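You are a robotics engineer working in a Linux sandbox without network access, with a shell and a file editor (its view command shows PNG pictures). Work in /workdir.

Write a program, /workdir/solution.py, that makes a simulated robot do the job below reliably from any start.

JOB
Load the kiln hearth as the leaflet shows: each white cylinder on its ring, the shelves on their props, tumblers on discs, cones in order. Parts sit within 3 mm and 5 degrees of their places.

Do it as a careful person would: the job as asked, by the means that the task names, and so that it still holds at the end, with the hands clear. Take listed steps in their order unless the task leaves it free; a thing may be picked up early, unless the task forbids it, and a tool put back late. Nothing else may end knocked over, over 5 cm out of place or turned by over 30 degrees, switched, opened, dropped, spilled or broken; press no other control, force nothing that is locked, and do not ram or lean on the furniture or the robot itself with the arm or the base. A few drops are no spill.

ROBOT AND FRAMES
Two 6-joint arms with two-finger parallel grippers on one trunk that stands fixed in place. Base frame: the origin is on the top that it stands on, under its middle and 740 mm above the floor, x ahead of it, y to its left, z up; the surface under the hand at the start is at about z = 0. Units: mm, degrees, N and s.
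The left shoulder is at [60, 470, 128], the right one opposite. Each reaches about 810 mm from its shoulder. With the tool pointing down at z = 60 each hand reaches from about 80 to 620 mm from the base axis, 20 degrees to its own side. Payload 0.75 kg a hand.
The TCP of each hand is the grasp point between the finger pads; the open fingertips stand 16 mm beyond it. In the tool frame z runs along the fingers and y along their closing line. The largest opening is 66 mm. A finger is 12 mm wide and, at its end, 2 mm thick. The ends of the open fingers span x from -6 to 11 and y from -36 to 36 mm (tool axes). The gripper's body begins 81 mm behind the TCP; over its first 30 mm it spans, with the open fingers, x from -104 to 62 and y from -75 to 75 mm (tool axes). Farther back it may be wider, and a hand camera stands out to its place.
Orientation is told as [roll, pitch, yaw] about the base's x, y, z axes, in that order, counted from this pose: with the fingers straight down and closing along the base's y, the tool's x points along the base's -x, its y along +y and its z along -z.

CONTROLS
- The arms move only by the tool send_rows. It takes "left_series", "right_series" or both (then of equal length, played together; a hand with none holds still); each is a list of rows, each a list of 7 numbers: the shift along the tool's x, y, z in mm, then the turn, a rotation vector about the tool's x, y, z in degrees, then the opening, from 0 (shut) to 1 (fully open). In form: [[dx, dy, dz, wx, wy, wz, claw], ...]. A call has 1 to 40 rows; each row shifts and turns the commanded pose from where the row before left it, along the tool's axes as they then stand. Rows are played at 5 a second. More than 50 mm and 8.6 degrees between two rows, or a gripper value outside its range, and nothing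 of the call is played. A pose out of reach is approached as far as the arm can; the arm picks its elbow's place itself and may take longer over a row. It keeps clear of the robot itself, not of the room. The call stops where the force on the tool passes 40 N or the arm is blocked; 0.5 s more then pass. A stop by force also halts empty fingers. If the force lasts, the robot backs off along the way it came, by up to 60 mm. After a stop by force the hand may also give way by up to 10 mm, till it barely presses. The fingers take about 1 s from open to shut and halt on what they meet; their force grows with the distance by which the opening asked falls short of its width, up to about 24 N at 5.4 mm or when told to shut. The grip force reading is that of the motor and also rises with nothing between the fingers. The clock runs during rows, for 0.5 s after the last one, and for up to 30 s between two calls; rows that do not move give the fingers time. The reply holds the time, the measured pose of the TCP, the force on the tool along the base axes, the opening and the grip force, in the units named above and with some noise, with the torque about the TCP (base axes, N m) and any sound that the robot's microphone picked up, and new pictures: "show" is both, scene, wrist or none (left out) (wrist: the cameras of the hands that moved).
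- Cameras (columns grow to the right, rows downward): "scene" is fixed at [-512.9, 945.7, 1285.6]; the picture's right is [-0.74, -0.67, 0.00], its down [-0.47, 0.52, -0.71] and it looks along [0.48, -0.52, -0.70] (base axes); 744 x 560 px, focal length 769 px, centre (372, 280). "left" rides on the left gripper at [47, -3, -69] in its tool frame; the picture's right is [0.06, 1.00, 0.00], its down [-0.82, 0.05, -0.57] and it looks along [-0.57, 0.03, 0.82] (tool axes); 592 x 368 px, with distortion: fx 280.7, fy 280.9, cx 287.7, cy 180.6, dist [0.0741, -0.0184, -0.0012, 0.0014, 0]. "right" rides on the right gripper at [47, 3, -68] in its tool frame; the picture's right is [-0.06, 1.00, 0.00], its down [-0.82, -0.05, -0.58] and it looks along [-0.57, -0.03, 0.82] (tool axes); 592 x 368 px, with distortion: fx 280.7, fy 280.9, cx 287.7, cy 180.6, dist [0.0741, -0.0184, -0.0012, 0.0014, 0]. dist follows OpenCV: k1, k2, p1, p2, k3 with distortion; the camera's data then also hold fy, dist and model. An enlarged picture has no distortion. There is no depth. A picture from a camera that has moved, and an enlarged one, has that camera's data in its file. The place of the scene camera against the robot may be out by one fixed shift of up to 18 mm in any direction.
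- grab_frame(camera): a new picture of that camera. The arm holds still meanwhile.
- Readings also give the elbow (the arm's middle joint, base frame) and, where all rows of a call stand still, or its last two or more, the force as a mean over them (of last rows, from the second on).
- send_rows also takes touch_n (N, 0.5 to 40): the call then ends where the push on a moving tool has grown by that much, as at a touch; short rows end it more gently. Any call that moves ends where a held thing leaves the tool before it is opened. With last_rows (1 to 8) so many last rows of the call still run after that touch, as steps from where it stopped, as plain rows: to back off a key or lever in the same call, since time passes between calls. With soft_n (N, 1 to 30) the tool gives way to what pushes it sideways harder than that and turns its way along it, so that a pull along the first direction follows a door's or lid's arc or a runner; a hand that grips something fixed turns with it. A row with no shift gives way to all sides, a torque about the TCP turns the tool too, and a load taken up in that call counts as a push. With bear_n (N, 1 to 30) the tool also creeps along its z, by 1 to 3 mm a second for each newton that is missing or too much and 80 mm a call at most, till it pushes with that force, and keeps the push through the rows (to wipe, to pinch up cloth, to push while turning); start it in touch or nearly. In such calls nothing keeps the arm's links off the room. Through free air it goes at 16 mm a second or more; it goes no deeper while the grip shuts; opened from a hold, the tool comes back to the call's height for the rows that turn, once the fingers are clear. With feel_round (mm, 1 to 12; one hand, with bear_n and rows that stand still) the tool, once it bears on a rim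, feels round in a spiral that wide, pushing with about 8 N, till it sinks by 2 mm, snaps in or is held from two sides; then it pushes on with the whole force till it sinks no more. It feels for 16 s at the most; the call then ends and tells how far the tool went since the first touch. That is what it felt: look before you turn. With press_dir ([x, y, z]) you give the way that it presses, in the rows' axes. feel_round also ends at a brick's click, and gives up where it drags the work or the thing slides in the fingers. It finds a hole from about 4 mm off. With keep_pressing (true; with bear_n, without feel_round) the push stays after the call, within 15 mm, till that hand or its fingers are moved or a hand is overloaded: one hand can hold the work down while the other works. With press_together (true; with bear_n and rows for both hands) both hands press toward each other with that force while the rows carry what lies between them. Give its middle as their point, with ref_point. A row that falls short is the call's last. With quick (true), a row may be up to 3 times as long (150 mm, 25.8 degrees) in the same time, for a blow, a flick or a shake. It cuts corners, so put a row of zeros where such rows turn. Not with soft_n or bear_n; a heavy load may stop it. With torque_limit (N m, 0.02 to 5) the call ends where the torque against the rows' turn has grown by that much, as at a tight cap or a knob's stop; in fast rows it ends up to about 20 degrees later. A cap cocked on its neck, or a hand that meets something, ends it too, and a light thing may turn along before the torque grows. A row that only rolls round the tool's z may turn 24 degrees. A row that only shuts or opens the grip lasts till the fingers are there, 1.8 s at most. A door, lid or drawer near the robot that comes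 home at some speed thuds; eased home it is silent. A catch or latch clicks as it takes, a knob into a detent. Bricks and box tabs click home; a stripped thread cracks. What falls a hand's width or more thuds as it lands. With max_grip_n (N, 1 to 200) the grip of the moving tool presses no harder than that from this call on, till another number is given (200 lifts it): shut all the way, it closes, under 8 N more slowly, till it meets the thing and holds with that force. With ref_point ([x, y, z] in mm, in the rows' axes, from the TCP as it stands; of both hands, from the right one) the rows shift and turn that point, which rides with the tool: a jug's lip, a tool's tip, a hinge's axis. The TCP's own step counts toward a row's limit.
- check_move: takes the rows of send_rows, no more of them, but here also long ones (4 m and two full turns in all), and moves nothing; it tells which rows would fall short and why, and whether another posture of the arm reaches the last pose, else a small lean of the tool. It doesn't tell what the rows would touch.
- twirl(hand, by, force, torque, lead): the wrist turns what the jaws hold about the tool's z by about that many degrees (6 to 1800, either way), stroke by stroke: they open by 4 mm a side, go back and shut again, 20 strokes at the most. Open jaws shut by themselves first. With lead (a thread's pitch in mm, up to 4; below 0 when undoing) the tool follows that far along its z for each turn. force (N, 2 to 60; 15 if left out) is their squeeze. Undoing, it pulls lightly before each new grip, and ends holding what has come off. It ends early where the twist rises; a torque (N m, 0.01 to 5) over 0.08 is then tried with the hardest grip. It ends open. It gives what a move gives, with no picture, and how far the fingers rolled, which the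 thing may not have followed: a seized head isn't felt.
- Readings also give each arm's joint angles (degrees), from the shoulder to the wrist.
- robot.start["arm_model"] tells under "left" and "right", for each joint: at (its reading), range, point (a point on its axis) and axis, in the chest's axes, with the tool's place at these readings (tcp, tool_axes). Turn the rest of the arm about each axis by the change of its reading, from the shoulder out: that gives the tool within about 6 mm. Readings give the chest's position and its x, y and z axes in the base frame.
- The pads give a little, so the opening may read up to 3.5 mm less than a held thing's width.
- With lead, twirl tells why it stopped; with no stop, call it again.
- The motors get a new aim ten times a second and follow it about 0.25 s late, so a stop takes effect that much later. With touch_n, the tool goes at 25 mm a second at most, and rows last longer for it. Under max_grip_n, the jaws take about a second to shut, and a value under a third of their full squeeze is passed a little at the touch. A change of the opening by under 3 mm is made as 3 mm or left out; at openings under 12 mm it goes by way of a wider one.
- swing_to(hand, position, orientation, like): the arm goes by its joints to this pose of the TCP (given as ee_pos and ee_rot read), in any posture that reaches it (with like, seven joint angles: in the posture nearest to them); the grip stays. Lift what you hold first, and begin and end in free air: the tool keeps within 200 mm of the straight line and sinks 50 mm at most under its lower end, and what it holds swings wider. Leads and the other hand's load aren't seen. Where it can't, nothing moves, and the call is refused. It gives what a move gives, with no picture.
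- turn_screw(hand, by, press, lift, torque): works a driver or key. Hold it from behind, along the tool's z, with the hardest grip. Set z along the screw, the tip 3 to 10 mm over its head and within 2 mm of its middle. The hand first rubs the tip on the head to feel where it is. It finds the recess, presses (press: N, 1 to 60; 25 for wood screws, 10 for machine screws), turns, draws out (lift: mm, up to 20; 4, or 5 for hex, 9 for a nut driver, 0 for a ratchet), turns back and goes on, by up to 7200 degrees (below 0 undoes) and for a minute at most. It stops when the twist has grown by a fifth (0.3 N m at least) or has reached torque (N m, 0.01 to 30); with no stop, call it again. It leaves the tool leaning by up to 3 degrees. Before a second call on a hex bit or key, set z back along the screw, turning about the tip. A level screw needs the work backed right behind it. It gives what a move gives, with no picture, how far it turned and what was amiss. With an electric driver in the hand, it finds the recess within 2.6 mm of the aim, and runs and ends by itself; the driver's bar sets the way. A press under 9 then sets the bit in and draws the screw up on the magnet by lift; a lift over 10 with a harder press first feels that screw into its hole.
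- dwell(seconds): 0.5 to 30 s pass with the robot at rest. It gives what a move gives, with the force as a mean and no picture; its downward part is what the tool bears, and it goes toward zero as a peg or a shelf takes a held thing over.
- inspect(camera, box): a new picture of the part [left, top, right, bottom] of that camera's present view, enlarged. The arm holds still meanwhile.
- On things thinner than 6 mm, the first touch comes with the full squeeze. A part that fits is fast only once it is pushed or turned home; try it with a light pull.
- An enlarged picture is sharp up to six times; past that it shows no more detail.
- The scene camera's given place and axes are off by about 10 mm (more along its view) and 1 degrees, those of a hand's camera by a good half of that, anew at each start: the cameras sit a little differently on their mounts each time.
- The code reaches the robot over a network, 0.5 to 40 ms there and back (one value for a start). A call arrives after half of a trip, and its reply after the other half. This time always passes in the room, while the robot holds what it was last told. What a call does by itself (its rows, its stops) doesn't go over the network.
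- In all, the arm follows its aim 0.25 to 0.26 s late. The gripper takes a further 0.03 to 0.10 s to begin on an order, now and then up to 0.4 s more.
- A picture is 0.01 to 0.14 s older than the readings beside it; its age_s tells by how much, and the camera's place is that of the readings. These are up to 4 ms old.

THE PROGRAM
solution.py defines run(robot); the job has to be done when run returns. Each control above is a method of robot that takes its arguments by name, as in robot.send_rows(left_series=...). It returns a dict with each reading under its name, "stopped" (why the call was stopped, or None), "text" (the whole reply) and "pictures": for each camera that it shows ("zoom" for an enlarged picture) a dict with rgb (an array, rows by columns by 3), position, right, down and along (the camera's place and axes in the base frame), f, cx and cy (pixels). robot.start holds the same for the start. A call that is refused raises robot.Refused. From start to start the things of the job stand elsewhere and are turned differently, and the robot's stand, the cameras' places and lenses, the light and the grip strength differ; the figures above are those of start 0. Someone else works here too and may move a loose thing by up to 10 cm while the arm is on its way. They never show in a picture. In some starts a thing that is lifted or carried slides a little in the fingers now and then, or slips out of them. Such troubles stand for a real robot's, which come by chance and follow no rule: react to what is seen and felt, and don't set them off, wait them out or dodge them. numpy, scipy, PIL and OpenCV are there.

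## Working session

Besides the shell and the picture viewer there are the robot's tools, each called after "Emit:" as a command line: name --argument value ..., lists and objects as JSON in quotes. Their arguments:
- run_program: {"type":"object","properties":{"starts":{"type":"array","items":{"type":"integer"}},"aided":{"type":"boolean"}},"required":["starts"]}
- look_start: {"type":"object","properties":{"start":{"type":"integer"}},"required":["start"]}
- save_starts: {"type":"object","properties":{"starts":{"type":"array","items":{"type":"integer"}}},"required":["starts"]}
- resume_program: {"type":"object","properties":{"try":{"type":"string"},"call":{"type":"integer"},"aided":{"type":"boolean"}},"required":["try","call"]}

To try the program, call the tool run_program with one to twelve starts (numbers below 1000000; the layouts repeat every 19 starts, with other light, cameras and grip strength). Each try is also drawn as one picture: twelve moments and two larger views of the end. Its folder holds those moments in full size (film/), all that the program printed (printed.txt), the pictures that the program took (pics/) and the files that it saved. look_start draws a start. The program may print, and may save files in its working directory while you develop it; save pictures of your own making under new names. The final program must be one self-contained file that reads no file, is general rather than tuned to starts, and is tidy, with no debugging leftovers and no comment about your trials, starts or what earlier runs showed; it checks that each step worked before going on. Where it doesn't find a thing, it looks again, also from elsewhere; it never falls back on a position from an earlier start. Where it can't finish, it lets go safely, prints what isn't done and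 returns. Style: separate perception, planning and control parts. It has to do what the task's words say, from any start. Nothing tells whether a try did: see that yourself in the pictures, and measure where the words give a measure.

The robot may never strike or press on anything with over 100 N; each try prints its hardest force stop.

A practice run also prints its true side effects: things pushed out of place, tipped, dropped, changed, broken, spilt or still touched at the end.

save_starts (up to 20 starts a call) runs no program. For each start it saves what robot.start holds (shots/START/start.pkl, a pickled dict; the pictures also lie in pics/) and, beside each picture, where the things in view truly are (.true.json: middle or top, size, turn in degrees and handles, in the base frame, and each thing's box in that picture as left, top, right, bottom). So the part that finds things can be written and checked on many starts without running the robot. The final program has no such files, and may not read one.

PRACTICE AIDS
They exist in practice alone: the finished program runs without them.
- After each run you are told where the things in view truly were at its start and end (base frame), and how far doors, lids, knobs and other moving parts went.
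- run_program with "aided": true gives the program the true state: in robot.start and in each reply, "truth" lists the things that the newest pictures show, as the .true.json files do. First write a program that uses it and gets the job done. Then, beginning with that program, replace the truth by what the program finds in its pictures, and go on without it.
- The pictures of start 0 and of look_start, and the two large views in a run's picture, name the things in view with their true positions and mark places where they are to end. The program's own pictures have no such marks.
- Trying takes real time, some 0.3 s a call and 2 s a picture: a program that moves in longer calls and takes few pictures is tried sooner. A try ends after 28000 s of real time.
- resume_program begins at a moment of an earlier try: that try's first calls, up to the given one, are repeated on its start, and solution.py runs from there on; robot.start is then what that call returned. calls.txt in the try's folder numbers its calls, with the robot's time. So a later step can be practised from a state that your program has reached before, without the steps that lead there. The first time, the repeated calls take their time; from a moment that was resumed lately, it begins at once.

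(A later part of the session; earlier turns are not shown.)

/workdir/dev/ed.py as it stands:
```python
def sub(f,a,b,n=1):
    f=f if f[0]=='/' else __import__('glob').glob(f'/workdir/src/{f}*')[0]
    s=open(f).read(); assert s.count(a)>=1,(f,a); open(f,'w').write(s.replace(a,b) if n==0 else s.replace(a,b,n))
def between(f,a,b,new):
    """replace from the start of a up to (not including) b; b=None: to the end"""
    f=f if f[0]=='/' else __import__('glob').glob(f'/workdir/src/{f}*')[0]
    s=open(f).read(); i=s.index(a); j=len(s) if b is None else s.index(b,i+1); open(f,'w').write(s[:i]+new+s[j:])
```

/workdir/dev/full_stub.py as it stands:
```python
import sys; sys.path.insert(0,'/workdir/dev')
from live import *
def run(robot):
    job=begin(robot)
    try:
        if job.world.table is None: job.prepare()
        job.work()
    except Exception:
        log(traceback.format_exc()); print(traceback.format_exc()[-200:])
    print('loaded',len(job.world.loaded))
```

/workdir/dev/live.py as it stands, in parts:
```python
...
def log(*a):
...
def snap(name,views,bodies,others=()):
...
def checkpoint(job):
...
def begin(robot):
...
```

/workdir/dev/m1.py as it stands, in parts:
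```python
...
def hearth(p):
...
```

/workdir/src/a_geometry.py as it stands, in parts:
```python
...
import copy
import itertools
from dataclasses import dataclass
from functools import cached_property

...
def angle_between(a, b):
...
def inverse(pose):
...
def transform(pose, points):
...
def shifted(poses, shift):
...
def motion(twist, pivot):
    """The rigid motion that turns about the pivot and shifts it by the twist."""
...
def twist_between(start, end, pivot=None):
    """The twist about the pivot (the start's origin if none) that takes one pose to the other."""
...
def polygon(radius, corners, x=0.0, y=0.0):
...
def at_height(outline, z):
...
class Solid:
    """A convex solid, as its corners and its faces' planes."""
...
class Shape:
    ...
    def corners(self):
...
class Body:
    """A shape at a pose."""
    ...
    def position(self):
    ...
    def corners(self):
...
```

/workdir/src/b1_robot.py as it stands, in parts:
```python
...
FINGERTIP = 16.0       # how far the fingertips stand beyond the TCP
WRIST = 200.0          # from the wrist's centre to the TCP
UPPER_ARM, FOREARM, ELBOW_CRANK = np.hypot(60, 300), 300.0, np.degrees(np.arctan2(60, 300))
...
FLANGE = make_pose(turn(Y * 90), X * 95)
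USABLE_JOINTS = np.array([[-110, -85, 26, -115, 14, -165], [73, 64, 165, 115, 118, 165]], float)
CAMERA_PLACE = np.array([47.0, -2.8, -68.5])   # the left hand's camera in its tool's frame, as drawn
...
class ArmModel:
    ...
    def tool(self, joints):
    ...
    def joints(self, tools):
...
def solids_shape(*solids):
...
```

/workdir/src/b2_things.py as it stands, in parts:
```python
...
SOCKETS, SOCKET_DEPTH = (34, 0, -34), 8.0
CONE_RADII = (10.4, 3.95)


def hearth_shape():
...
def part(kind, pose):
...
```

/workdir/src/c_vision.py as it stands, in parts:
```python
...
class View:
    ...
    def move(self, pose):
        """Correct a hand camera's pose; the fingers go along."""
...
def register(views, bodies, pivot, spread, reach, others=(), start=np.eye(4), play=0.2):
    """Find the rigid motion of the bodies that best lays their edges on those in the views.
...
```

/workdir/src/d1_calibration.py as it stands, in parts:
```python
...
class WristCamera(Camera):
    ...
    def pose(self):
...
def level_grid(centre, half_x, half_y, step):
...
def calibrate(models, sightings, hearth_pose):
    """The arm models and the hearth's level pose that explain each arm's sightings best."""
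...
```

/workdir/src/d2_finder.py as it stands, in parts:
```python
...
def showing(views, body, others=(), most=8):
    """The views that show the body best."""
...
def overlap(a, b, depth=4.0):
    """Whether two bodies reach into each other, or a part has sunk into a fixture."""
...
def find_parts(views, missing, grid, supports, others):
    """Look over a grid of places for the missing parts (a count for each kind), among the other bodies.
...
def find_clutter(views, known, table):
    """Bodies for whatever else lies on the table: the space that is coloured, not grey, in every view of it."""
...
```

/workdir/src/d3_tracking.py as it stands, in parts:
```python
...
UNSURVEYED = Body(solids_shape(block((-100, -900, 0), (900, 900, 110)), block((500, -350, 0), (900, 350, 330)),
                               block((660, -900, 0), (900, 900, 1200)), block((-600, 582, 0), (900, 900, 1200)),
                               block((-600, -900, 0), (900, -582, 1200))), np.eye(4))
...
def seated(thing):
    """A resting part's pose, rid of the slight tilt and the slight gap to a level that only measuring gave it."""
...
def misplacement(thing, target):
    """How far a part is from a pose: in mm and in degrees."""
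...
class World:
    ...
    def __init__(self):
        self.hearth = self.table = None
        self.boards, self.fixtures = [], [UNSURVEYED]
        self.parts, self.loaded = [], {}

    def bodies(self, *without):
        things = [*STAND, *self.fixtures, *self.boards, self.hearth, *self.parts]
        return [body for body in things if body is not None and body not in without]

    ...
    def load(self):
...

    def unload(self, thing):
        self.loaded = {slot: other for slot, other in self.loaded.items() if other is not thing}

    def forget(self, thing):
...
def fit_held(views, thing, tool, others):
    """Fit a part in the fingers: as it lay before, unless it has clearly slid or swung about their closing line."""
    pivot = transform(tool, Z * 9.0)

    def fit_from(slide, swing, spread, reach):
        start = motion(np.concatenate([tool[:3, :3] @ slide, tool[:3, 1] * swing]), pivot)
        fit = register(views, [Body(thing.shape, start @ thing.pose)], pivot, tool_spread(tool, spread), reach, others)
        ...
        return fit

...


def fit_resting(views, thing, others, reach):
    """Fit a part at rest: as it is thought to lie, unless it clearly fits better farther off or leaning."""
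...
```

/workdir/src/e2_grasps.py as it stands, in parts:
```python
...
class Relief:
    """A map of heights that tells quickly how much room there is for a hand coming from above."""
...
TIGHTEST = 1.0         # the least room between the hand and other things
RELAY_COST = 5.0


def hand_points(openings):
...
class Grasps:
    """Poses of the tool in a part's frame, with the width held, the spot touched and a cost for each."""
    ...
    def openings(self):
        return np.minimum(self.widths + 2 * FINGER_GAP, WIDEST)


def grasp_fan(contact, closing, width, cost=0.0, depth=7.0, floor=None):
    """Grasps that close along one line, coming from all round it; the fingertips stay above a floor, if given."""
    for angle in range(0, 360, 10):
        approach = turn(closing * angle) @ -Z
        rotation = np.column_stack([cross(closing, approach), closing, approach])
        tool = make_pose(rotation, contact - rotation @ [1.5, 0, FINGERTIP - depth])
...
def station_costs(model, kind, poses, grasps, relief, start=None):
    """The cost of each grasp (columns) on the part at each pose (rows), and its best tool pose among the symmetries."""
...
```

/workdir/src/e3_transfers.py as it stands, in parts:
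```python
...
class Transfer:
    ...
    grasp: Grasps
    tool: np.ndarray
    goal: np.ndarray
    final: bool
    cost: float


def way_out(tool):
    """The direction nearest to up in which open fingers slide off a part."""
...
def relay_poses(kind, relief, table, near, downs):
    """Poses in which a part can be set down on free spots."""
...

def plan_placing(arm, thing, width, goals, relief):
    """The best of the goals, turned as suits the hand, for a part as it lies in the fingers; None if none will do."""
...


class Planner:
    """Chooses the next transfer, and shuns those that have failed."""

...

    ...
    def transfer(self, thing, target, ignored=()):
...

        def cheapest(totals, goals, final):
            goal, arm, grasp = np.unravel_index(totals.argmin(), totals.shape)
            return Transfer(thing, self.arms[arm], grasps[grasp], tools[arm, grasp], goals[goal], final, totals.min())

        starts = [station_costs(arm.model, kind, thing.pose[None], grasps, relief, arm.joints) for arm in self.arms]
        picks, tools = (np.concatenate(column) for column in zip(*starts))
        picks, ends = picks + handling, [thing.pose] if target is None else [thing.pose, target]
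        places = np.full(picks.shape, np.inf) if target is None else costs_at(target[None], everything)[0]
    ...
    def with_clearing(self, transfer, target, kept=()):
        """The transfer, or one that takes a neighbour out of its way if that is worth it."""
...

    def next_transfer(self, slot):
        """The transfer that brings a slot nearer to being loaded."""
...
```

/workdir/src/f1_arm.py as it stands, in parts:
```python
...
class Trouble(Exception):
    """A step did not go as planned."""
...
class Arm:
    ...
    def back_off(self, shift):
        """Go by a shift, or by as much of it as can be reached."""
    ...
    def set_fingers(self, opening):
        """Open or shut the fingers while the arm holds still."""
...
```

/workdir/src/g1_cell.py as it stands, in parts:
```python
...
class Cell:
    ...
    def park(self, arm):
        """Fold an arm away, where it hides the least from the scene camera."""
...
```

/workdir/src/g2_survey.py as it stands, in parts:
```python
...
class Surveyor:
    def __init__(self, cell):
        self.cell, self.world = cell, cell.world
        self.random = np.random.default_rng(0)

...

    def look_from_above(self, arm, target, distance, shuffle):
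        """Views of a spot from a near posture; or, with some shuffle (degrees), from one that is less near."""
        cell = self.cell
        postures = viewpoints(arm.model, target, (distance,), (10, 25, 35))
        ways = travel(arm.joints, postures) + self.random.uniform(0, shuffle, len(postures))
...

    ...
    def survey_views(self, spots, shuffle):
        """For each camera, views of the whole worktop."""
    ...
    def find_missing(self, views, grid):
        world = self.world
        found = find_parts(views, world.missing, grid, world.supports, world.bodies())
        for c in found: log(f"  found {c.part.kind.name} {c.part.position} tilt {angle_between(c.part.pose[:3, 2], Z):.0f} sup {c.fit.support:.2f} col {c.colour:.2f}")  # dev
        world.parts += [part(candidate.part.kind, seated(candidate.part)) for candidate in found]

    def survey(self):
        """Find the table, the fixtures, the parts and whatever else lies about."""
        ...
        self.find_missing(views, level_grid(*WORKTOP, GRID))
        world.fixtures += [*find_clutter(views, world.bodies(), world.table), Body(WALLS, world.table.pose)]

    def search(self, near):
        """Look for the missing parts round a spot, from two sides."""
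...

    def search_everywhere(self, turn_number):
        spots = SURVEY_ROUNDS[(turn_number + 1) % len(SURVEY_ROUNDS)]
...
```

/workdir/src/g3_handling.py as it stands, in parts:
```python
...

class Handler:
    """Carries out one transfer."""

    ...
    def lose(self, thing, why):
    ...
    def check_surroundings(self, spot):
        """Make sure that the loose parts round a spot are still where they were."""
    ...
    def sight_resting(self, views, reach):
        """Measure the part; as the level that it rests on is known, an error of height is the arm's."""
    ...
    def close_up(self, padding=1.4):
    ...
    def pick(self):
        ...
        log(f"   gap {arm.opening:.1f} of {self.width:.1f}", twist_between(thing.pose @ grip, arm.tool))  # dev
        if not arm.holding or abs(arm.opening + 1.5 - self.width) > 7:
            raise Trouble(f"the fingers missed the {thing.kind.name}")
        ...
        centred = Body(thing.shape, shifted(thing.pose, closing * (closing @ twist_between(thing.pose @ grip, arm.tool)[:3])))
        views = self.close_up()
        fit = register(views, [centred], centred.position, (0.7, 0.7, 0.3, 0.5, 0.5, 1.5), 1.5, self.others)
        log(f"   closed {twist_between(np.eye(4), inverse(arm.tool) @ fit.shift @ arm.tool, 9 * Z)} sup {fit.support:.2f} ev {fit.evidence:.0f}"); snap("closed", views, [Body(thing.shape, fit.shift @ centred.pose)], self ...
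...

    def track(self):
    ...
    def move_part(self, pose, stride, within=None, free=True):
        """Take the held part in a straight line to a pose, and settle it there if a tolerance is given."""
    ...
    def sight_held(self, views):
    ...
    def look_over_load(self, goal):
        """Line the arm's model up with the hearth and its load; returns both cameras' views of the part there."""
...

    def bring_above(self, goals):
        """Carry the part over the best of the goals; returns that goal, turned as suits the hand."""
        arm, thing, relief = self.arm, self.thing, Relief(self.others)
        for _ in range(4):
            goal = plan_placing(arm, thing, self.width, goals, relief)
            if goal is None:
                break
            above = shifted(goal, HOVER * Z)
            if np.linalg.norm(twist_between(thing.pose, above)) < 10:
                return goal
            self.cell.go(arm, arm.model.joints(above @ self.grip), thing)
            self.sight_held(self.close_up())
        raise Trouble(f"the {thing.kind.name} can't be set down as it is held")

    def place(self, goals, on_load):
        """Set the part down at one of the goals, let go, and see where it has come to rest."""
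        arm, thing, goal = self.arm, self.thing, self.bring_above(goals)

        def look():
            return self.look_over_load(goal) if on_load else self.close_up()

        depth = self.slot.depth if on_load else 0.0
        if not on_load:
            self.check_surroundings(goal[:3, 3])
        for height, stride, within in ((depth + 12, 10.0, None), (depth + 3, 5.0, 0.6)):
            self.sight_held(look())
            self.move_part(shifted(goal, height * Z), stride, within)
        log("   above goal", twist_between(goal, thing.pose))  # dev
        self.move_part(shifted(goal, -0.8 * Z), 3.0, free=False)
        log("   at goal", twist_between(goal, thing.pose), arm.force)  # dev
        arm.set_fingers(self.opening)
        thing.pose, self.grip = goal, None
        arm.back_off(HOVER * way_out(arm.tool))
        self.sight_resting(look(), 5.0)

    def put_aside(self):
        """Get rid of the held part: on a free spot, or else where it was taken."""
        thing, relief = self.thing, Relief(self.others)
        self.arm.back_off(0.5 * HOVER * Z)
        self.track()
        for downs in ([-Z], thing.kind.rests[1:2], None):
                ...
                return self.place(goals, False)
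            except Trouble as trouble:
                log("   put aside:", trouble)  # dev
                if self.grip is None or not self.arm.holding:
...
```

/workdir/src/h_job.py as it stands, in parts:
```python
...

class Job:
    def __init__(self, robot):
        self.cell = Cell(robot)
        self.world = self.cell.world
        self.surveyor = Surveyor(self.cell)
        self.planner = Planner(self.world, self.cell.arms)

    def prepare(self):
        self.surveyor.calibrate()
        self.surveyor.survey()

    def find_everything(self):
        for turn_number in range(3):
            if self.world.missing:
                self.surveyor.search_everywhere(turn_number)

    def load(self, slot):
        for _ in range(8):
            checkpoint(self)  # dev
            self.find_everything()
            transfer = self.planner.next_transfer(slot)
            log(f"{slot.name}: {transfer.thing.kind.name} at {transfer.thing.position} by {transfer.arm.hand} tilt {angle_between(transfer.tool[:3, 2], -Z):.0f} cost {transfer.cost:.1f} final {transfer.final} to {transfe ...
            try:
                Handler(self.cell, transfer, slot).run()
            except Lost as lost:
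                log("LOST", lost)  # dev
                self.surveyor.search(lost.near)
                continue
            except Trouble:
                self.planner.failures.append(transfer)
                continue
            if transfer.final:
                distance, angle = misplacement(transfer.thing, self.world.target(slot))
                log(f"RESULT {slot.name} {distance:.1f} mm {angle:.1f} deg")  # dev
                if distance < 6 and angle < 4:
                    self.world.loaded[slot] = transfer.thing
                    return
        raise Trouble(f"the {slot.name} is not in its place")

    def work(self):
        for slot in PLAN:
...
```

```bash
cd /workdir && cp dev/full_stub.py solution.py && cat dev/p1.py dev/o1.py dev/show.py dev/lib.py dev/rec.py && ls data runs | head -100 && du -sh runs && df -h /workdir | tail -1
```

```text
from lib import *
from types import SimpleNamespace as NS
KN={k.name:k for k in KINDS}
def world_of(s):
    F=pickle.load(open(f'/workdir/data/found{s}.pkl','rb')); S=pickle.load(open(f'/workdir/data/s{s}.pkl','rb'))
    w=World(); w.parts=[part(KN[n],seated(part(KN[n],p))) for n,p in F['parts']]; fx=[Body(sh,p) for sh,p in zip((BOARDS[1],BOARDS[-1],LEAFLET),F['fix'])]
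    w.hearth=Body(HEARTH,F['hearth']); w.table=Body(TABLETOP,F['table']); w.boards=fx[:2]
    w.fixtures=[fx[2],Body(WALLS,w.table.pose)]+[Body(solids_shape(Solid(c)),np.eye(4)) for c in F['clutter']]
    arms=[NS(model=ArmModel(m.side,m.given_mount,m.errors),joints=PARKS[0],hand='LR'[i]) for i,m in enumerate(S['models'])]
    return w,arms
if __name__=='__main__':
  for s in map(int,sys.argv[1:]):
    w,arms=world_of(s); pl=Planner(w,arms); out=[]; t=time.time()
    for slot in PLAN:
        for k in range(6):
            try: tr=pl.next_transfer(slot)
            except Trouble:
                out.append(f'**{slot.name} NONE**'); p=[p for p in w.loose if p.kind is slot.kind][0]; p.pose=w.target(slot); w.loaded[slot]=p; break
            txt=f'{tr.arm.hand}{angle_between(tr.tool[:3,2],-Z):.0f}/{tr.cost:.0f}'
            if not tr.final or tr.cost>12: out.append(f'{slot.name}:{"" if tr.thing.kind is slot.kind else "["+tr.thing.kind.name+"]"}{txt}'+('' if tr.final else f'->{tr.goal[:3,3].astype(int).tolist()}'))
            tr.thing.pose=tr.goal
            if tr.final: w.loaded[slot]=tr.thing; break
    print(s,f'{time.time()-t:.0f}s',w.hearth.position[:2].astype(int),'; '.join(out),flush=True)
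from f1 import *
from p1 import world_of
ims=[]
for a in sys.argv[1:]:
    s,name=a.split(':'); S,vs=load(int(s)); w,arms=world_of(int(s))
    for t in [p for p in w.parts if p.kind.name.startswith(name[:-1])][int(name[-1]):][:1]:
        x,y,z=t.position; im=ortho(vs,x-110,x+110,y-110,y+110,z,2.0); cv2.putText(im,f'{a} {t.position.round()} tilt {angle_between(t.pose[:3,2],Z):.0f}',(5,430),0,.5,(0,0,255)); ims.append(im)
        for b in w.bodies():
            for so in b.shape.solids:
                c=transform(b.pose,so.corners); h=cv2.convexHull(np.column_stack([(y+110-c[:,1])*2,(x+110-c[:,0])*2]).astype(np.int32)); cv2.polylines(im,[h],True,(0,255,0) if isinstance(b,Part) else (255,0,255),1)
mont(ims,4,'/workdir/pics/m2.png')
import sys,re
pat=sys.argv[2] if len(sys.argv)>2 else 'by |RESULT|TROUBLE|LOST|STOP|TAKEN|Error'
lo,hi=(int(sys.argv[3]),int(sys.argv[4])) if len(sys.argv)>4 else (0,1e9)
n=0
for l in open(f'/workdir/runs/{sys.argv[1]}/log.txt'):
    m=re.match(r'\[(\d+)\]',l)
    if m: n=int(m[1])
    if lo<=n<=hi and re.search(pat,l):
        l=re.sub(r'(-?\d+\.\d)\d',lambda m:m[0] if abs(float(m[0]))<1 and re.search(r'(sup|col|steady|moved) $',l[:m.start()]) else f'{float(m[0]):.1f}',l)
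        print(re.sub(r' +',' ',l.rstrip()).replace('[ ','[').replace(' ]',']').replace('-0.0','0').replace('0.0 ','0 ')[:230])
import glob,pickle,sys,time
for _f in sorted(glob.glob('/workdir/src/*.py')):
    exec(compile(open(_f).read(),_f,'exec'),globals())
from mont import mont
np.set_printoptions(precision=2,suppress=True,linewidth=180)
def undist(p):
    if 'dist' not in p: return p
    K=np.array([[p['f'],0,p['cx']-.5],[0,p['fy'],p['cy']-.5],[0,0,1]]);K2=K.copy();K2[1,1]=p['f']
    return {**p,'rgb':cv2.undistort(p['rgb'],K,np.array(p['dist']),None,K2)}
def draw(view,bodies,others=(),col=(0,0,255),im=None,k=1):
    if im is None: im=cv2.resize(view.rgb[:,:,::-1],None,fx=k,fy=k,interpolation=cv2.INTER_CUBIC)
    if not bodies: return im
    e=visible_edges(view,bodies,others)
    for u,w in zip(view.project(e.points)[0],e.weights):
        u=(u+.5)*k-.5
        cv2.circle(im,(int(u[0]*16),int(u[1]*16)),14,col if w>0.4 else (255,0,255),-1,cv2.LINE_AA,4)
    return im
def pack(v):
    return dict(rgb=cv2.imencode('.png',v.rgb)[1],f=v.focal,cx=v.centre[0]+.5,cy=v.centre[1]+.5,pose=v.pose,blk=[([s.corners for s in b.shape.solids],b.pose) for b in v.blockers])
_SC={}
def _sol(c):
    k=c.tobytes()
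    if k not in _SC: _SC[k]=Solid(c)
    return _SC[k]
def unpack(d):
    return View({**d,'rgb':cv2.imdecode(d['rgb'],1)},d['pose'],[Body(solids_shape(*map(_sol,cs)),p) for cs,p in d['blk']])
def ortho(views,x0,x1,y0,y1,z,k=2.0,grid=50):
    """top view: up = +x, left = +y; median of views"""
    xs=x1-(np.arange(int((x1-x0)*k))+.5)/k; ys=y1-(np.arange(int((y1-y0)*k))+.5)/k
    P=np.stack(np.broadcast_arrays(xs[:,None],ys[None],z),-1).astype(np.float32); A=0;W=1e-6
    for v in views:
        u,d=v.project(P); u=u.astype(np.float32)
        im=cv2.remap(v.rgb,u,None,cv2.INTER_LINEAR).astype(np.float32)
        cl=cv2.resize(v.clear,tuple(v.size),interpolation=cv2.INTER_NEAREST)
        ok=(cv2.remap(cl,u,None,cv2.INTER_LINEAR)>.99)&(d>30); w=(ok*np.abs(unit(P-v.eye)[...,2])**8)[...,None]; A=A+im*w; W=W+w
    import warnings; warnings.simplefilter('ignore')
    im=(A/W).astype(np.uint8)[:,:,::-1].copy()
    if grid:
        for x in range(int(np.ceil(x0/grid))*grid,int(x1),grid):
            r=int((x1-x)*k); im[r:r+1,::4]=(255,0,0); cv2.putText(im,str(x),(0,r),0,.4,(255,0,0))
        for y in range(int(np.ceil(y0/grid))*grid,int(y1),grid):
            c=int((y1-y)*k); im[::4,c:c+1]=(255,0,0); cv2.putText(im,str(y),(c,10),0,.4,(255,0,0))
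    return im
def log(*a): pass

def named():
    d={k:v for k,v in globals().items() if isinstance(v,Shape)}
    d.update({'shape '+k.name:k.shape for k in KINDS}); d.update({f'board{k}':v for k,v in BOARDS.items()}); return d
def load_snap(path):
    D=pickle.load(open(path,'rb')); N=named(); K={id(k.shape):k for k in KINDS}
    def body(n,p):
        sh=N[n] if isinstance(n,str) else solids_shape(*map(_sol,n))
        return part(K[id(sh)],p) if id(sh) in K else Body(sh,p)
    return [unpack(v) for v in D['views']],[body(*b) for b in D['bodies']],[body(*b) for b in D['others']]
"""records every call (without pictures) to calls.pkl (streamed)"""
import pickle,time,numpy as np
def slim(r):
    return {**r,'text':'','pictures':{k:{a:b for a,b in p.items() if a!='rgb'} for k,p in r.get('pictures',{}).items()}}
class Rec:
    def __init__(s,robot,keep=True):
        s.r=robot; s.start=robot.start; s.Refused=robot.Refused; s.f=open('calls.pkl','wb'); s.n=0
        pickle.dump(('start',{},slim(robot.start)),s.f)
    def __getattr__(s,name):
        def call(**kw):
            s.n+=1
            try: r=getattr(s.r,name)(**kw)
            except s.Refused as e:
                pickle.dump((name,kw,'REFUSED '+str(e)),s.f); s.f.flush(); raise
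            pickle.dump((name,kw,slim(r)),s.f); s.f.flush()
            return r
        return call
def load(path):
    f=open(path,'rb'); out=[]
    while True:
        try: out.append(pickle.load(f))
        except EOFError: return out
data:
crops.pkl
found0.pkl
found1.pkl
found11.pkl
found12.pkl
found13.pkl
found14.pkl
found15.pkl
found16.pkl
found2.pkl
found3.pkl
found4.pkl
found5.pkl
found6.pkl
found7.pkl
found8.pkl
found9.pkl
leaf.npy
leafbig.pkl
s0.pkl
s1.pkl
s11.pkl
s12.pkl
s13.pkl
s14.pkl
s15.pkl
s16.pkl
s2.pkl
s3.pkl
s4.pkl
s5.pkl
s6.pkl
s7.pkl
s8.pkl
s9.pkl

runs:
002_start1
003_start16
004_start16
005_start16
006_start10
006_start16
006_start6
007_start16
008_start16
009_start16
010_start16
011_start16
012_start0
013_start1
013_start2
013_start3
013_start4
013_start5
013_start6
014_start10
014_start11
014_start12
014_start13
014_start14
014_start15
014_start16
014_start17
014_start18
014_start7
014_start8
014_start9
015_start16
015_start6
016_start16
017_start16
018_start16
019_start16
020_start16
021_start16
022_start5
1.8G	runs
/dev/vda        252G  4.6G   77G   6% /
```

```bash
cd /workdir/dev && cat > /tmp/e.py <<'EOF'
from ed import *
sub('b1','[73, 64, 165, 115, 118, 165]','[75.5, 64, 165, 115, 118, 165]')
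# skewed grasps
sub('e2','''        return np.minimum(self.widths + 2 * FINGER_GAP, WIDEST)
''','''        return np.minimum(self.widths + 2 * FINGER_GAP, WIDEST)

    def skewed(self, angle):
        """The same grasps with the tool leaning along its closing line; the part rights itself between the pads."""
        lifts = np.maximum(self.openings / 2 * np.sin(np.radians(abs(angle))) - 2.5, 0)
        tools = shifted(self.tools, -lifts[:, None] * self.tools[:, :3, 2]) @ motion(np.array([0, 0, 0, angle, 0, 0]), PADS)
        return Grasps(tools, self.widths, self.contacts, self.costs)
''')
sub('b1','WRIST = 200.0 ','PADS = 9.0 * Z         # where the pads usually touch a part, in the tool\'s frame\nWRIST = 200.0 ')
sub('d3','transform(tool, Z * 9.0)','transform(tool, PADS)')
sub('e3','''    tool: np.ndarray
    goal''','''    tool: np.ndarray
    skew: float
    goal''')
between('e3','def plan_placing','class Planner','''def pick_costs(arm, thing, relief):
    """For each grasp on a part: its cost, the tool's pose and its skew, which is tried if nothing else is easy."""
    grasps, options = GRASPS[thing.kind], []
    for skew in SKEWS:
        costs, tools = station_costs(arm.model, thing.kind, thing.pose[None], grasps.skewed(skew), relief, arm.joints)
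        options.append((costs[0] + 0.9 * abs(skew), tools[0], np.full(len(grasps.costs), skew)))
        if options[0][0].min() < 15 or thing.kind in (DISC, SHELF):
            break
    columns = [np.array(column) for column in zip(*options)]
    return [column[columns[0].argmin(0), np.arange(len(grasps.costs))] for column in columns]


def plan_placing(arm, thing, width, goals, relief):
    """The best of the goals for a part as it lies in the fingers, turned as suits the hand.

    Also returns from how high the part has to be let go, if the fingertips would touch down before it.
    """
    grip = inverse(thing.pose) @ arm.tool
    grasp = Grasps(grip[None], np.array([width]), transform(grip, PADS)[None], np.zeros(1))
    for drop in (0.0, 1.5, 3.0, 4.5):
        costs, tools = station_costs(arm.model, thing.kind, shifted(goals, drop * Z), grasp, relief, arm.joints)
        if costs.min(initial=np.inf) < np.inf:
            return shifted(tools[costs.argmin(), 0] @ inverse(grip), -drop * Z), drop
    raise Trouble(f"the {thing.kind.name} can't be set down as it is held")


''')
sub('e2','RELAY_COST = 5.0\n','RELAY_COST = 5.0\nSKEWS = (0, 7, -7, 14, -14)\n')
sub('e3','grasps[grasp], tools[arm, grasp], goals[goal], final, totals.min())','grasps[grasp], tools[arm, grasp], skews[arm, grasp],\n                            goals[goal], final, totals.min())')
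between('e3','        starts = [station_costs','        picks, ends','''        picks, tools, skews = (np.array(column) for column in zip(*(pick_costs(arm, thing, relief) for arm in self.arms)))
''')
between('e3','    def next_transfer',None,'''    def topmost(self, thing):
        """The part itself or, if others lie over it, the one of them that has to go first."""
        lifted = [part(thing.kind, shifted(thing.pose, height * Z)) for height in (8, 25, 50)]
        over = [other for other in self.world.parts if other.position[2] > thing.position[2] + 2
                and any(overlap(body, other, 2.5) for body in lifted)]
        return self.topmost(max(over, key=lambda other: other.position[2])) if over else thing

    def options(self, slot):
        """Parts, each with the pose that it has to be taken to (None: out of the way), to get on with a slot."""
        place = part(slot.kind, self.world.target(slot))
        there = [thing for thing in self.world.loose if overlap(part(slot.kind, shifted(place.pose, 2 * Z)), thing, -3.0)]
        if self.topmost(place) not in [place, *there]:
            return [(self.topmost(place), None)]
        strangers = [thing for thing in there if thing.kind is not slot.kind or len(there) > 1]
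        things = strangers or there or [thing for thing in self.world.loose if thing.kind is slot.kind]
        return [(top, place.pose if top is thing and not strangers else None)
                for thing in things for top in [self.topmost(thing)]]

    def next_transfer(self, slot):
        """The transfer that brings a slot nearer to being loaded; None if there is none."""
        plans = [(self.transfer(thing, target), target) for thing, target in self.options(slot)]
        for transfer, target in sorted(plans, key=lambda plan: plan[0].cost + 10 * (plan[1] is None)):
            transfer = self.with_clearing(transfer, target)
            if transfer.cost < np.inf:
                return transfer
        return None
''')
# world: clutter
sub('d3','self.boards, self.fixtures = [], [UNSURVEYED]','self.boards, self.fixtures, self.clutter = [], [UNSURVEYED], []')
sub('d3','*self.fixtures, *self.boards','*self.fixtures, *self.clutter, *self.boards')
sub('d3','''    def unload(self, thing):''','''    def trim_clutter(self, margin):
        """Take in the clutter's outlines, which are drawn generously."""
        for body in self.clutter:
            solid = body.shape.solids[0]
            shares = np.maximum(1 - 2 * margin / np.ptp(solid.corners, axis=0), 0.3)
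            body.shape = solids_shape(Solid(solid.centre + shares * (solid.corners - solid.centre)))

    def unload(self, thing):''')
sub('g2','''        world.fixtures += [*find_clutter(views, world.bodies(), world.table), Body(WALLS, world.table.pose)]''','''        world.clutter = find_clutter(views, world.bodies(), world.table)
        world.fixtures.append(Body(WALLS, world.table.pose))''')
sub('g2','self.random = np.random.default_rng(0)','self.random, self.searches = np.random.default_rng(0), 0')
sub('g2','def look_from_above(self, arm, target, distance, shuffle):','def look_from_above(self, arm, target, distance, shuffle, slants=(10, 25, 35)):')
sub('g2','(distance,), (10, 25, 35))','(distance,), slants)')
between('g2','    def search_everywhere',None,'''    def search_everywhere(self, rounds):
        """While parts are missing, look over the whole worktop again, each time from elsewhere."""
        for _ in range(rounds):
            if self.world.missing:
                self.searches += 1
                views = self.survey_views(SURVEY_ROUNDS[self.searches % len(SURVEY_ROUNDS)], 60 * (self.searches // 2))
                self.find_missing(sum(views.values(), []), level_grid(*WORKTOP, GRID))

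    def views_of_load(self, shuffle):
        """Slanting views from both hands, lined up with the hearth and its load."""
        world, views = self.world, []
        middle = np.mean([body.position for body in world.load], axis=0)
        for arm in self.cell.arms:
            own = self.look_from_above(arm, middle, 300, shuffle, (40, 50))
            fit = register(own, world.load, middle, (3, 3, 3, 1, 1, 1), 5.0, world.bodies(*world.load))
            log(f"  review {arm.hand} {len(own)} sup {fit.support:.2f}", twist_between(np.eye(4), fit.shift, middle))  # dev
            for view in own:
                view.move(inverse(fit.shift) @ view.pose)
            views += own
            self.cell.park(arm)
        return views

    def review(self):
        """Look the load over. A part that two looks show to be out of place no longer counts as loaded."""
        world, faults = self.world, dict(self.world.loaded)
        for shuffle in (0, 120):
            if faults:
                views = self.views_of_load(shuffle)
                snap("review", views, world.load)  # dev
                faults = {slot: fault for slot in faults for fault in [fault_at(views, world, slot)] if fault}
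        for slot, fault in faults.items():
            log("FAULT", slot.name)  # dev
            world.forget(world.loaded[slot])
        if faults:
            self.search(world.hearth.position)
''')
sub('g2','''faults = {slot: fault for slot in faults for fault in [fault_at(views, world, slot)] if fault}
        for slot, fault in faults.items():''','''faults = [slot for slot in faults if out_of_place(views, world, slot)]
        for slot in faults:''')
sub('g2','dict(self.world.loaded)','list(self.world.loaded)')
sub('g2','''        world = self.world
        found = find_parts(views, world.missing, grid, world.supports, world.bodies())
''','''        world = self.world
        found = find_parts(views, world.missing, grid, world.supports, world.bodies()) if world.missing else []
''')
open('/workdir/src/d3_tracking.py','a').write('''

def out_of_place(views, world, slot):
    """Whether the views show that a loaded part is gone or beyond the tolerance."""
    thing = world.loaded[slot]
    others = world.bodies(thing)
    fit = fit_resting(showing(views, thing, others), thing, others, 6.0)
    distance, angle = misplacement(part(thing.kind, seated(part(thing.kind, fit.shift @ thing.pose))), world.target(slot))
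    log(f"  check {slot.name} {distance:.1f} mm {angle:.1f} deg sup {fit.support:.2f}/{fit.expected:.0f}")  # dev
    return fit.expected > 40 and (fit.support < 0.3 or distance > TOLERANCE[0] or angle > TOLERANCE[1])
''')
sub('b2','CONE_RADII = (10.4, 3.95)\n','CONE_RADII = (10.4, 3.95)\nTOLERANCE = np.array([3.0, 5.0])   # mm and degrees\n')
# handler
between('g3','        if not arm.holding or abs(arm.opening','        views = self.close_up()\n        fit = register(views, [centred]','''        if not arm.holding or not -4.5 < arm.opening - self.width < (4.0 if thing.kind.turns == 3 else 1.5):
            raise Trouble(f"the fingers did not close squarely on the {thing.kind.name}")
        across, closing = arm.tool[:3, :2].T
        centring = closing * (closing @ twist_between(thing.pose @ grip, arm.tool)[:3])
        centred = Body(thing.shape, motion(np.append(centring, across * self.transfer.skew), transform(arm.tool, PADS)) @ thing.pose)
''')
between('g3','    def bring_above',None,'''    def bring_above(self, goals):
        """Carry the part over the best of the goals; returns that goal and the height from which to let go."""
        arm, thing, relief = self.arm, self.thing, Relief(self.others)
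        for _ in range(4):
            goal, drop = plan_placing(arm, thing, self.width, goals, relief)
            above = shifted(goal, HOVER * Z)
            if np.linalg.norm(twist_between(thing.pose, above)) < 10:
                return goal, drop
            self.cell.go(arm, arm.model.joints(above @ self.grip), thing)
            self.sight_held(self.close_up())
        raise Trouble(f"the {thing.kind.name} keeps moving in the fingers")

    def lower(self, pose):
        """Bring the part down to a pose, with a little more push if friction keeps it short of it."""
        push = 0.8
        for _ in range(3):
            self.move_part(shifted(pose, -push * Z), 3.0, free=False)
            short = self.thing.position[2] - pose[2, 3]
            log("   lowered", twist_between(pose, self.thing.pose), self.arm.force)  # dev
            if short < 0.7:
                break
            push += min(short + 0.5, 2.5)

    def place(self, goals, on_load):
        """Set the part down at one of the goals, let go once it is seen to stand there, and see where it has come to rest."""
        arm, thing, depth = self.arm, self.thing, self.slot.depth * on_load

        def look():
            return self.look_over_load(goal) if on_load else self.close_up()

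        for attempt, nudge in enumerate(NUDGES):
            goal, drop = self.bring_above(goals)
            if not on_load:
                self.check_surroundings(goal[:3, 3])
            aim = shifted(goal, drop * Z + nudge * (depth > 0))
            for height, stride, within in ((depth + 12, 10.0, None), (depth + 3, 5.0, 0.6)):
                self.sight_held(look())
                self.move_part(shifted(aim, height * Z), stride, within)
            log("   above goal", twist_between(aim, thing.pose), drop)  # dev
            self.lower(aim)
            self.sight_held(look())
            miss = twist_between(shifted(goal, drop * Z), thing.pose)
            log("   at goal", miss)  # dev
            slack = (1 + 0.25 * attempt) * (1 if on_load else 4)
            if np.linalg.norm(miss[:2]) < 1.2 * slack and miss[2] < 2.2 and np.linalg.norm(miss[3:]) < 3.5 * slack:
                thing.pose = self.let_go(goal)
                return self.sight_resting(look(), 5.0)
            self.lift()
        raise Trouble(f"the {thing.kind.name} does not go into its place")

    def lift(self):
        self.arm.back_off(HOVER * Z)
        self.track()

    def let_go(self, goal):
        self.arm.set_fingers(self.opening)
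        self.thing.pose, self.grip = goal, None
        self.arm.back_off(HOVER * way_out(self.arm.tool))

    def put_aside(self):
        """Get rid of the held part: on a free spot, or where it was taken, or else on whatever lies under it."""
        thing, relief = self.thing, Relief(self.others)
        self.lift()
        for downs in ([-Z], thing.kind.rests[1:2], None):
            goals = self.origin[None] if downs is None else relay_poses(thing.kind, relief, self.world.table, thing.position, downs)
            try:
                return self.place(goals, False)
            except Trouble as trouble:
                log("   put aside:", trouble)  # dev
                if self.grip is None:
                    raise
                if not self.arm.holding:
                    return self.recover()
        with contextlib.suppress(Trouble):
            self.arm.back_off(Z * (relief.height(thing.corners) - thing.corners[:, 2]).max())
        self.track()
        self.let_go(thing.pose)
        self.lose(thing, "had to be let go")

    def recover(self):
        """After trouble, leave the hand empty and clear of the part."""
        arm = self.arm
        if self.grip is not None and arm.holding:
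            return self.put_aside()
        if arm.holding:
            arm.set_fingers(self.opening)
        if self.grip is not None:
            self.track()
        arm.back_off(HOVER * way_out(arm.tool))
        if self.grip is not None:
            self.lose(self.thing, "slipped out")

    def run(self):
        try:
            self.pick()
            self.place(self.transfer.goal[None], self.transfer.final)
        except Trouble as trouble:
            log("TROUBLE", trouble)  # dev
            self.recover()
            raise
        finally:
            self.arm.model = self.calibrated
''')
sub('g3','thing.pose = self.let_go(goal)','self.let_go(goal)')
sub('g3','''class Handler:''','''NUDGES = np.vstack([np.zeros((2, 3)), at_height(polygon(1.0, 3), 0)])   # of the aim, on each try at a recess


class Handler:''')
between('h_','class Job',None,'''class Job:
    """Loads the leaflet's places in their order, and checks each."""

    MOST_TRANSFERS = 16   # for any one place

    def __init__(self, robot):
        self.cell = Cell(robot)
        self.world = self.cell.world
        self.surveyor = Surveyor(self.cell)
        self.planner = Planner(self.world, self.cell.arms)
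        self.transfers, self.placings = Counter(), Counter()

    @property
    def open_slots(self):
        return [slot for slot in PLAN if slot not in self.world.loaded]

    def prepare(self):
        self.surveyor.calibrate()
        self.surveyor.survey()
        self.surveyor.search_everywhere(2)

    def choose(self, slot):
        """The next transfer for a slot."""
        if not any(thing.kind is slot.kind for thing in self.world.loose):
            self.surveyor.search_everywhere(3)
        for _ in range(4):
            transfer = self.planner.next_transfer(slot)
            if transfer:
                return transfer
            self.world.trim_clutter(6.0)
        raise Trouble(f"no {slot.kind.name} was found that the hands can take")

    def accept(self, slot, thing):
        """Count a part as loaded if it is well within the tolerance; the more often it was placed, the less well."""
        self.placings[slot] += 1
        errors = misplacement(thing, self.world.target(slot))
        log(f"RESULT {slot.name} {errors[0]:.1f} mm {errors[1]:.1f} deg")  # dev
        if np.all(errors < TOLERANCE * min(0.45 + 0.12 * self.placings[slot], 0.93)):
            self.world.loaded[slot] = thing

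    def advance(self, slot):
        """Make one transfer towards loading a slot."""
        checkpoint(self)  # dev
        self.transfers[slot] += 1
        if self.transfers[slot] > self.MOST_TRANSFERS:
            raise Trouble(f"the {slot.name} could not be brought to its place")
        transfer = self.choose(slot)
        log(f"{slot.name}: {transfer.thing.kind.name} at {transfer.thing.position} by {transfer.arm.hand} tilt {angle_between(transfer.tool[:3, 2], -Z):.0f} skew {transfer.skew} cost {transfer.cost:.1f} final {transfer.final} to {transfer.goal[:3, 3]}")  # dev
        self.world.unload(transfer.thing)
        try:
            Handler(self.cell, transfer, slot).run()
        except Lost as lost:
            log("LOST", lost)  # dev
            self.surveyor.search(lost.near)
            self.surveyor.search_everywhere(2)
        except Trouble:
            self.planner.failures.append(transfer)
        else:
            if transfer.final:
                self.accept(slot, transfer.thing)

    def work(self):
        """Load everything; the load is looked over before the shelves cover it, and at the end."""
        for stage in (list(itertools.takewhile(lambda slot: slot.kind is not SHELF, PLAN)), PLAN):
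            while self.open_slots and self.open_slots[0] in stage:
                slot = self.open_slots[0]
                self.advance(slot)
                if not self.open_slots or self.open_slots[0] not in stage:
                    self.surveyor.review()

    def withdraw(self):
        for arm in self.cell.arms:
            with contextlib.suppress(Trouble):
                self.cell.park(arm)


def run(robot):
    job = Job(robot)
    try:
        job.prepare()
        job.work()
    except (Trouble, robot.Refused) as trouble:
        print(f"Stopped: {trouble}.")
    job.withdraw()
    names = [slot.name for slot in job.open_slots]
    print(f"Not loaded: {', '.join(names)}." if names else "The hearth is loaded as the leaflet shows.")
''')
sub('h_','''                slot = self.open_slots[0]
                self.advance(slot)
''','''                self.advance(self.open_slots[0])
''')
sub('a_','import itertools\n','import itertools\nfrom collections import Counter\n')
sub('/workdir/dev/p1.py','''try: tr=pl.next_transfer(slot)
            except Trouble:
''','''for q in range(4):
                tr=pl.next_transfer(slot)
                if tr: break
                w.trim_clutter(6.); out.append('trim')
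            if not tr:
''')
sub('/workdir/dev/p1.py',"Body(WALLS,w.table.pose)]+[","Body(WALLS,w.table.pose)]; w.clutter=[")
sub('/workdir/dev/p1.py',"/{tr.cost:.0f}'","/{tr.cost:.0f}'+(f's{tr.skew}' if tr.skew else '')")
EOF
python /tmp/e.py 2>&1 || PYTHONPATH=$PYTHONPATH:. python /tmp/e.py; cat > build.py <<'EOF'
import glob,re
s=''.join(open(f).read() for f in sorted(glob.glob('/workdir/src/*.py')))
s='\n'.join(l for l in s.split('\n') if not l.endswith('# dev'))
s=s.replace('except Trouble as trouble:\n                if self.grip','except Trouble:\n                if self.grip').replace('except Trouble as trouble:\n            self.recover','except Trouble:\n            self.recover')
s=re.sub(r'\n{4,}','\n\n\n',s)
open('/workdir/solution.py','w').write(s); compile(s,'solution.py','exec'); print(len(s.split('\n')),'lines')
EOF
(python p1.py 5 12 3 > /tmp/a.txt 2>&1 &  python p1.py 15 16 1 0 > /tmp/b.txt 2>&1; wait); cat /tmp/a.txt /tmp/b.txt
```

```text
Traceback (most recent call last):
  File "/tmp/e.py", line 1, in <module>
    from ed import *
ModuleNotFoundError: No module named 'ed'
5 9s [350  26] narrow cylinder:R10/18->[160, -250, 18]; front left prop:L9/17->[150, 230, 13]; plaque:R17/30s-14->[270, -200, 16]; purple cone:R40/47->[270, -240, 39]
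12 3s [352  10] plaque:R21/14s7; yellow cone:R10/81->[250, -210, 12]; yellow cone:R40/37
3 3s [364 -68] plaque:R14/21s-14
15 2s [337  43] front left prop:L21/14s7
16 2s [377  40] 
1 5s [ 292 -113] front right prop:L10/11->[200, 110, 46]; yellow cone:R40/40->[340, -460, 39]
0 6s [371  50] front left prop:L10/17->[270, 360, 22]
```

```bash
cd /workdir && cat > dev/full_stub.py <<'EOF'
import sys; sys.path.insert(0,'/workdir/dev')
from live import *
def run(robot):
    job=begin(robot)
    try:
        if job.world.table is None: job.prepare()
        job.work()
    except Exception:
        log(traceback.format_exc()); print(traceback.format_exc()[-200:])
    job.withdraw()
    log('END',len(job.world.loaded),f"t={max(x.reply['time_s'] for x in job.cell.arms):.0f} cpu={time.process_time():.0f} mem={resource.getrusage(0).ru_maxrss//1000}")
    print('loaded',len(job.world.loaded))
EOF
cp dev/full_stub.py solution.py
```

```text
(no output)
```

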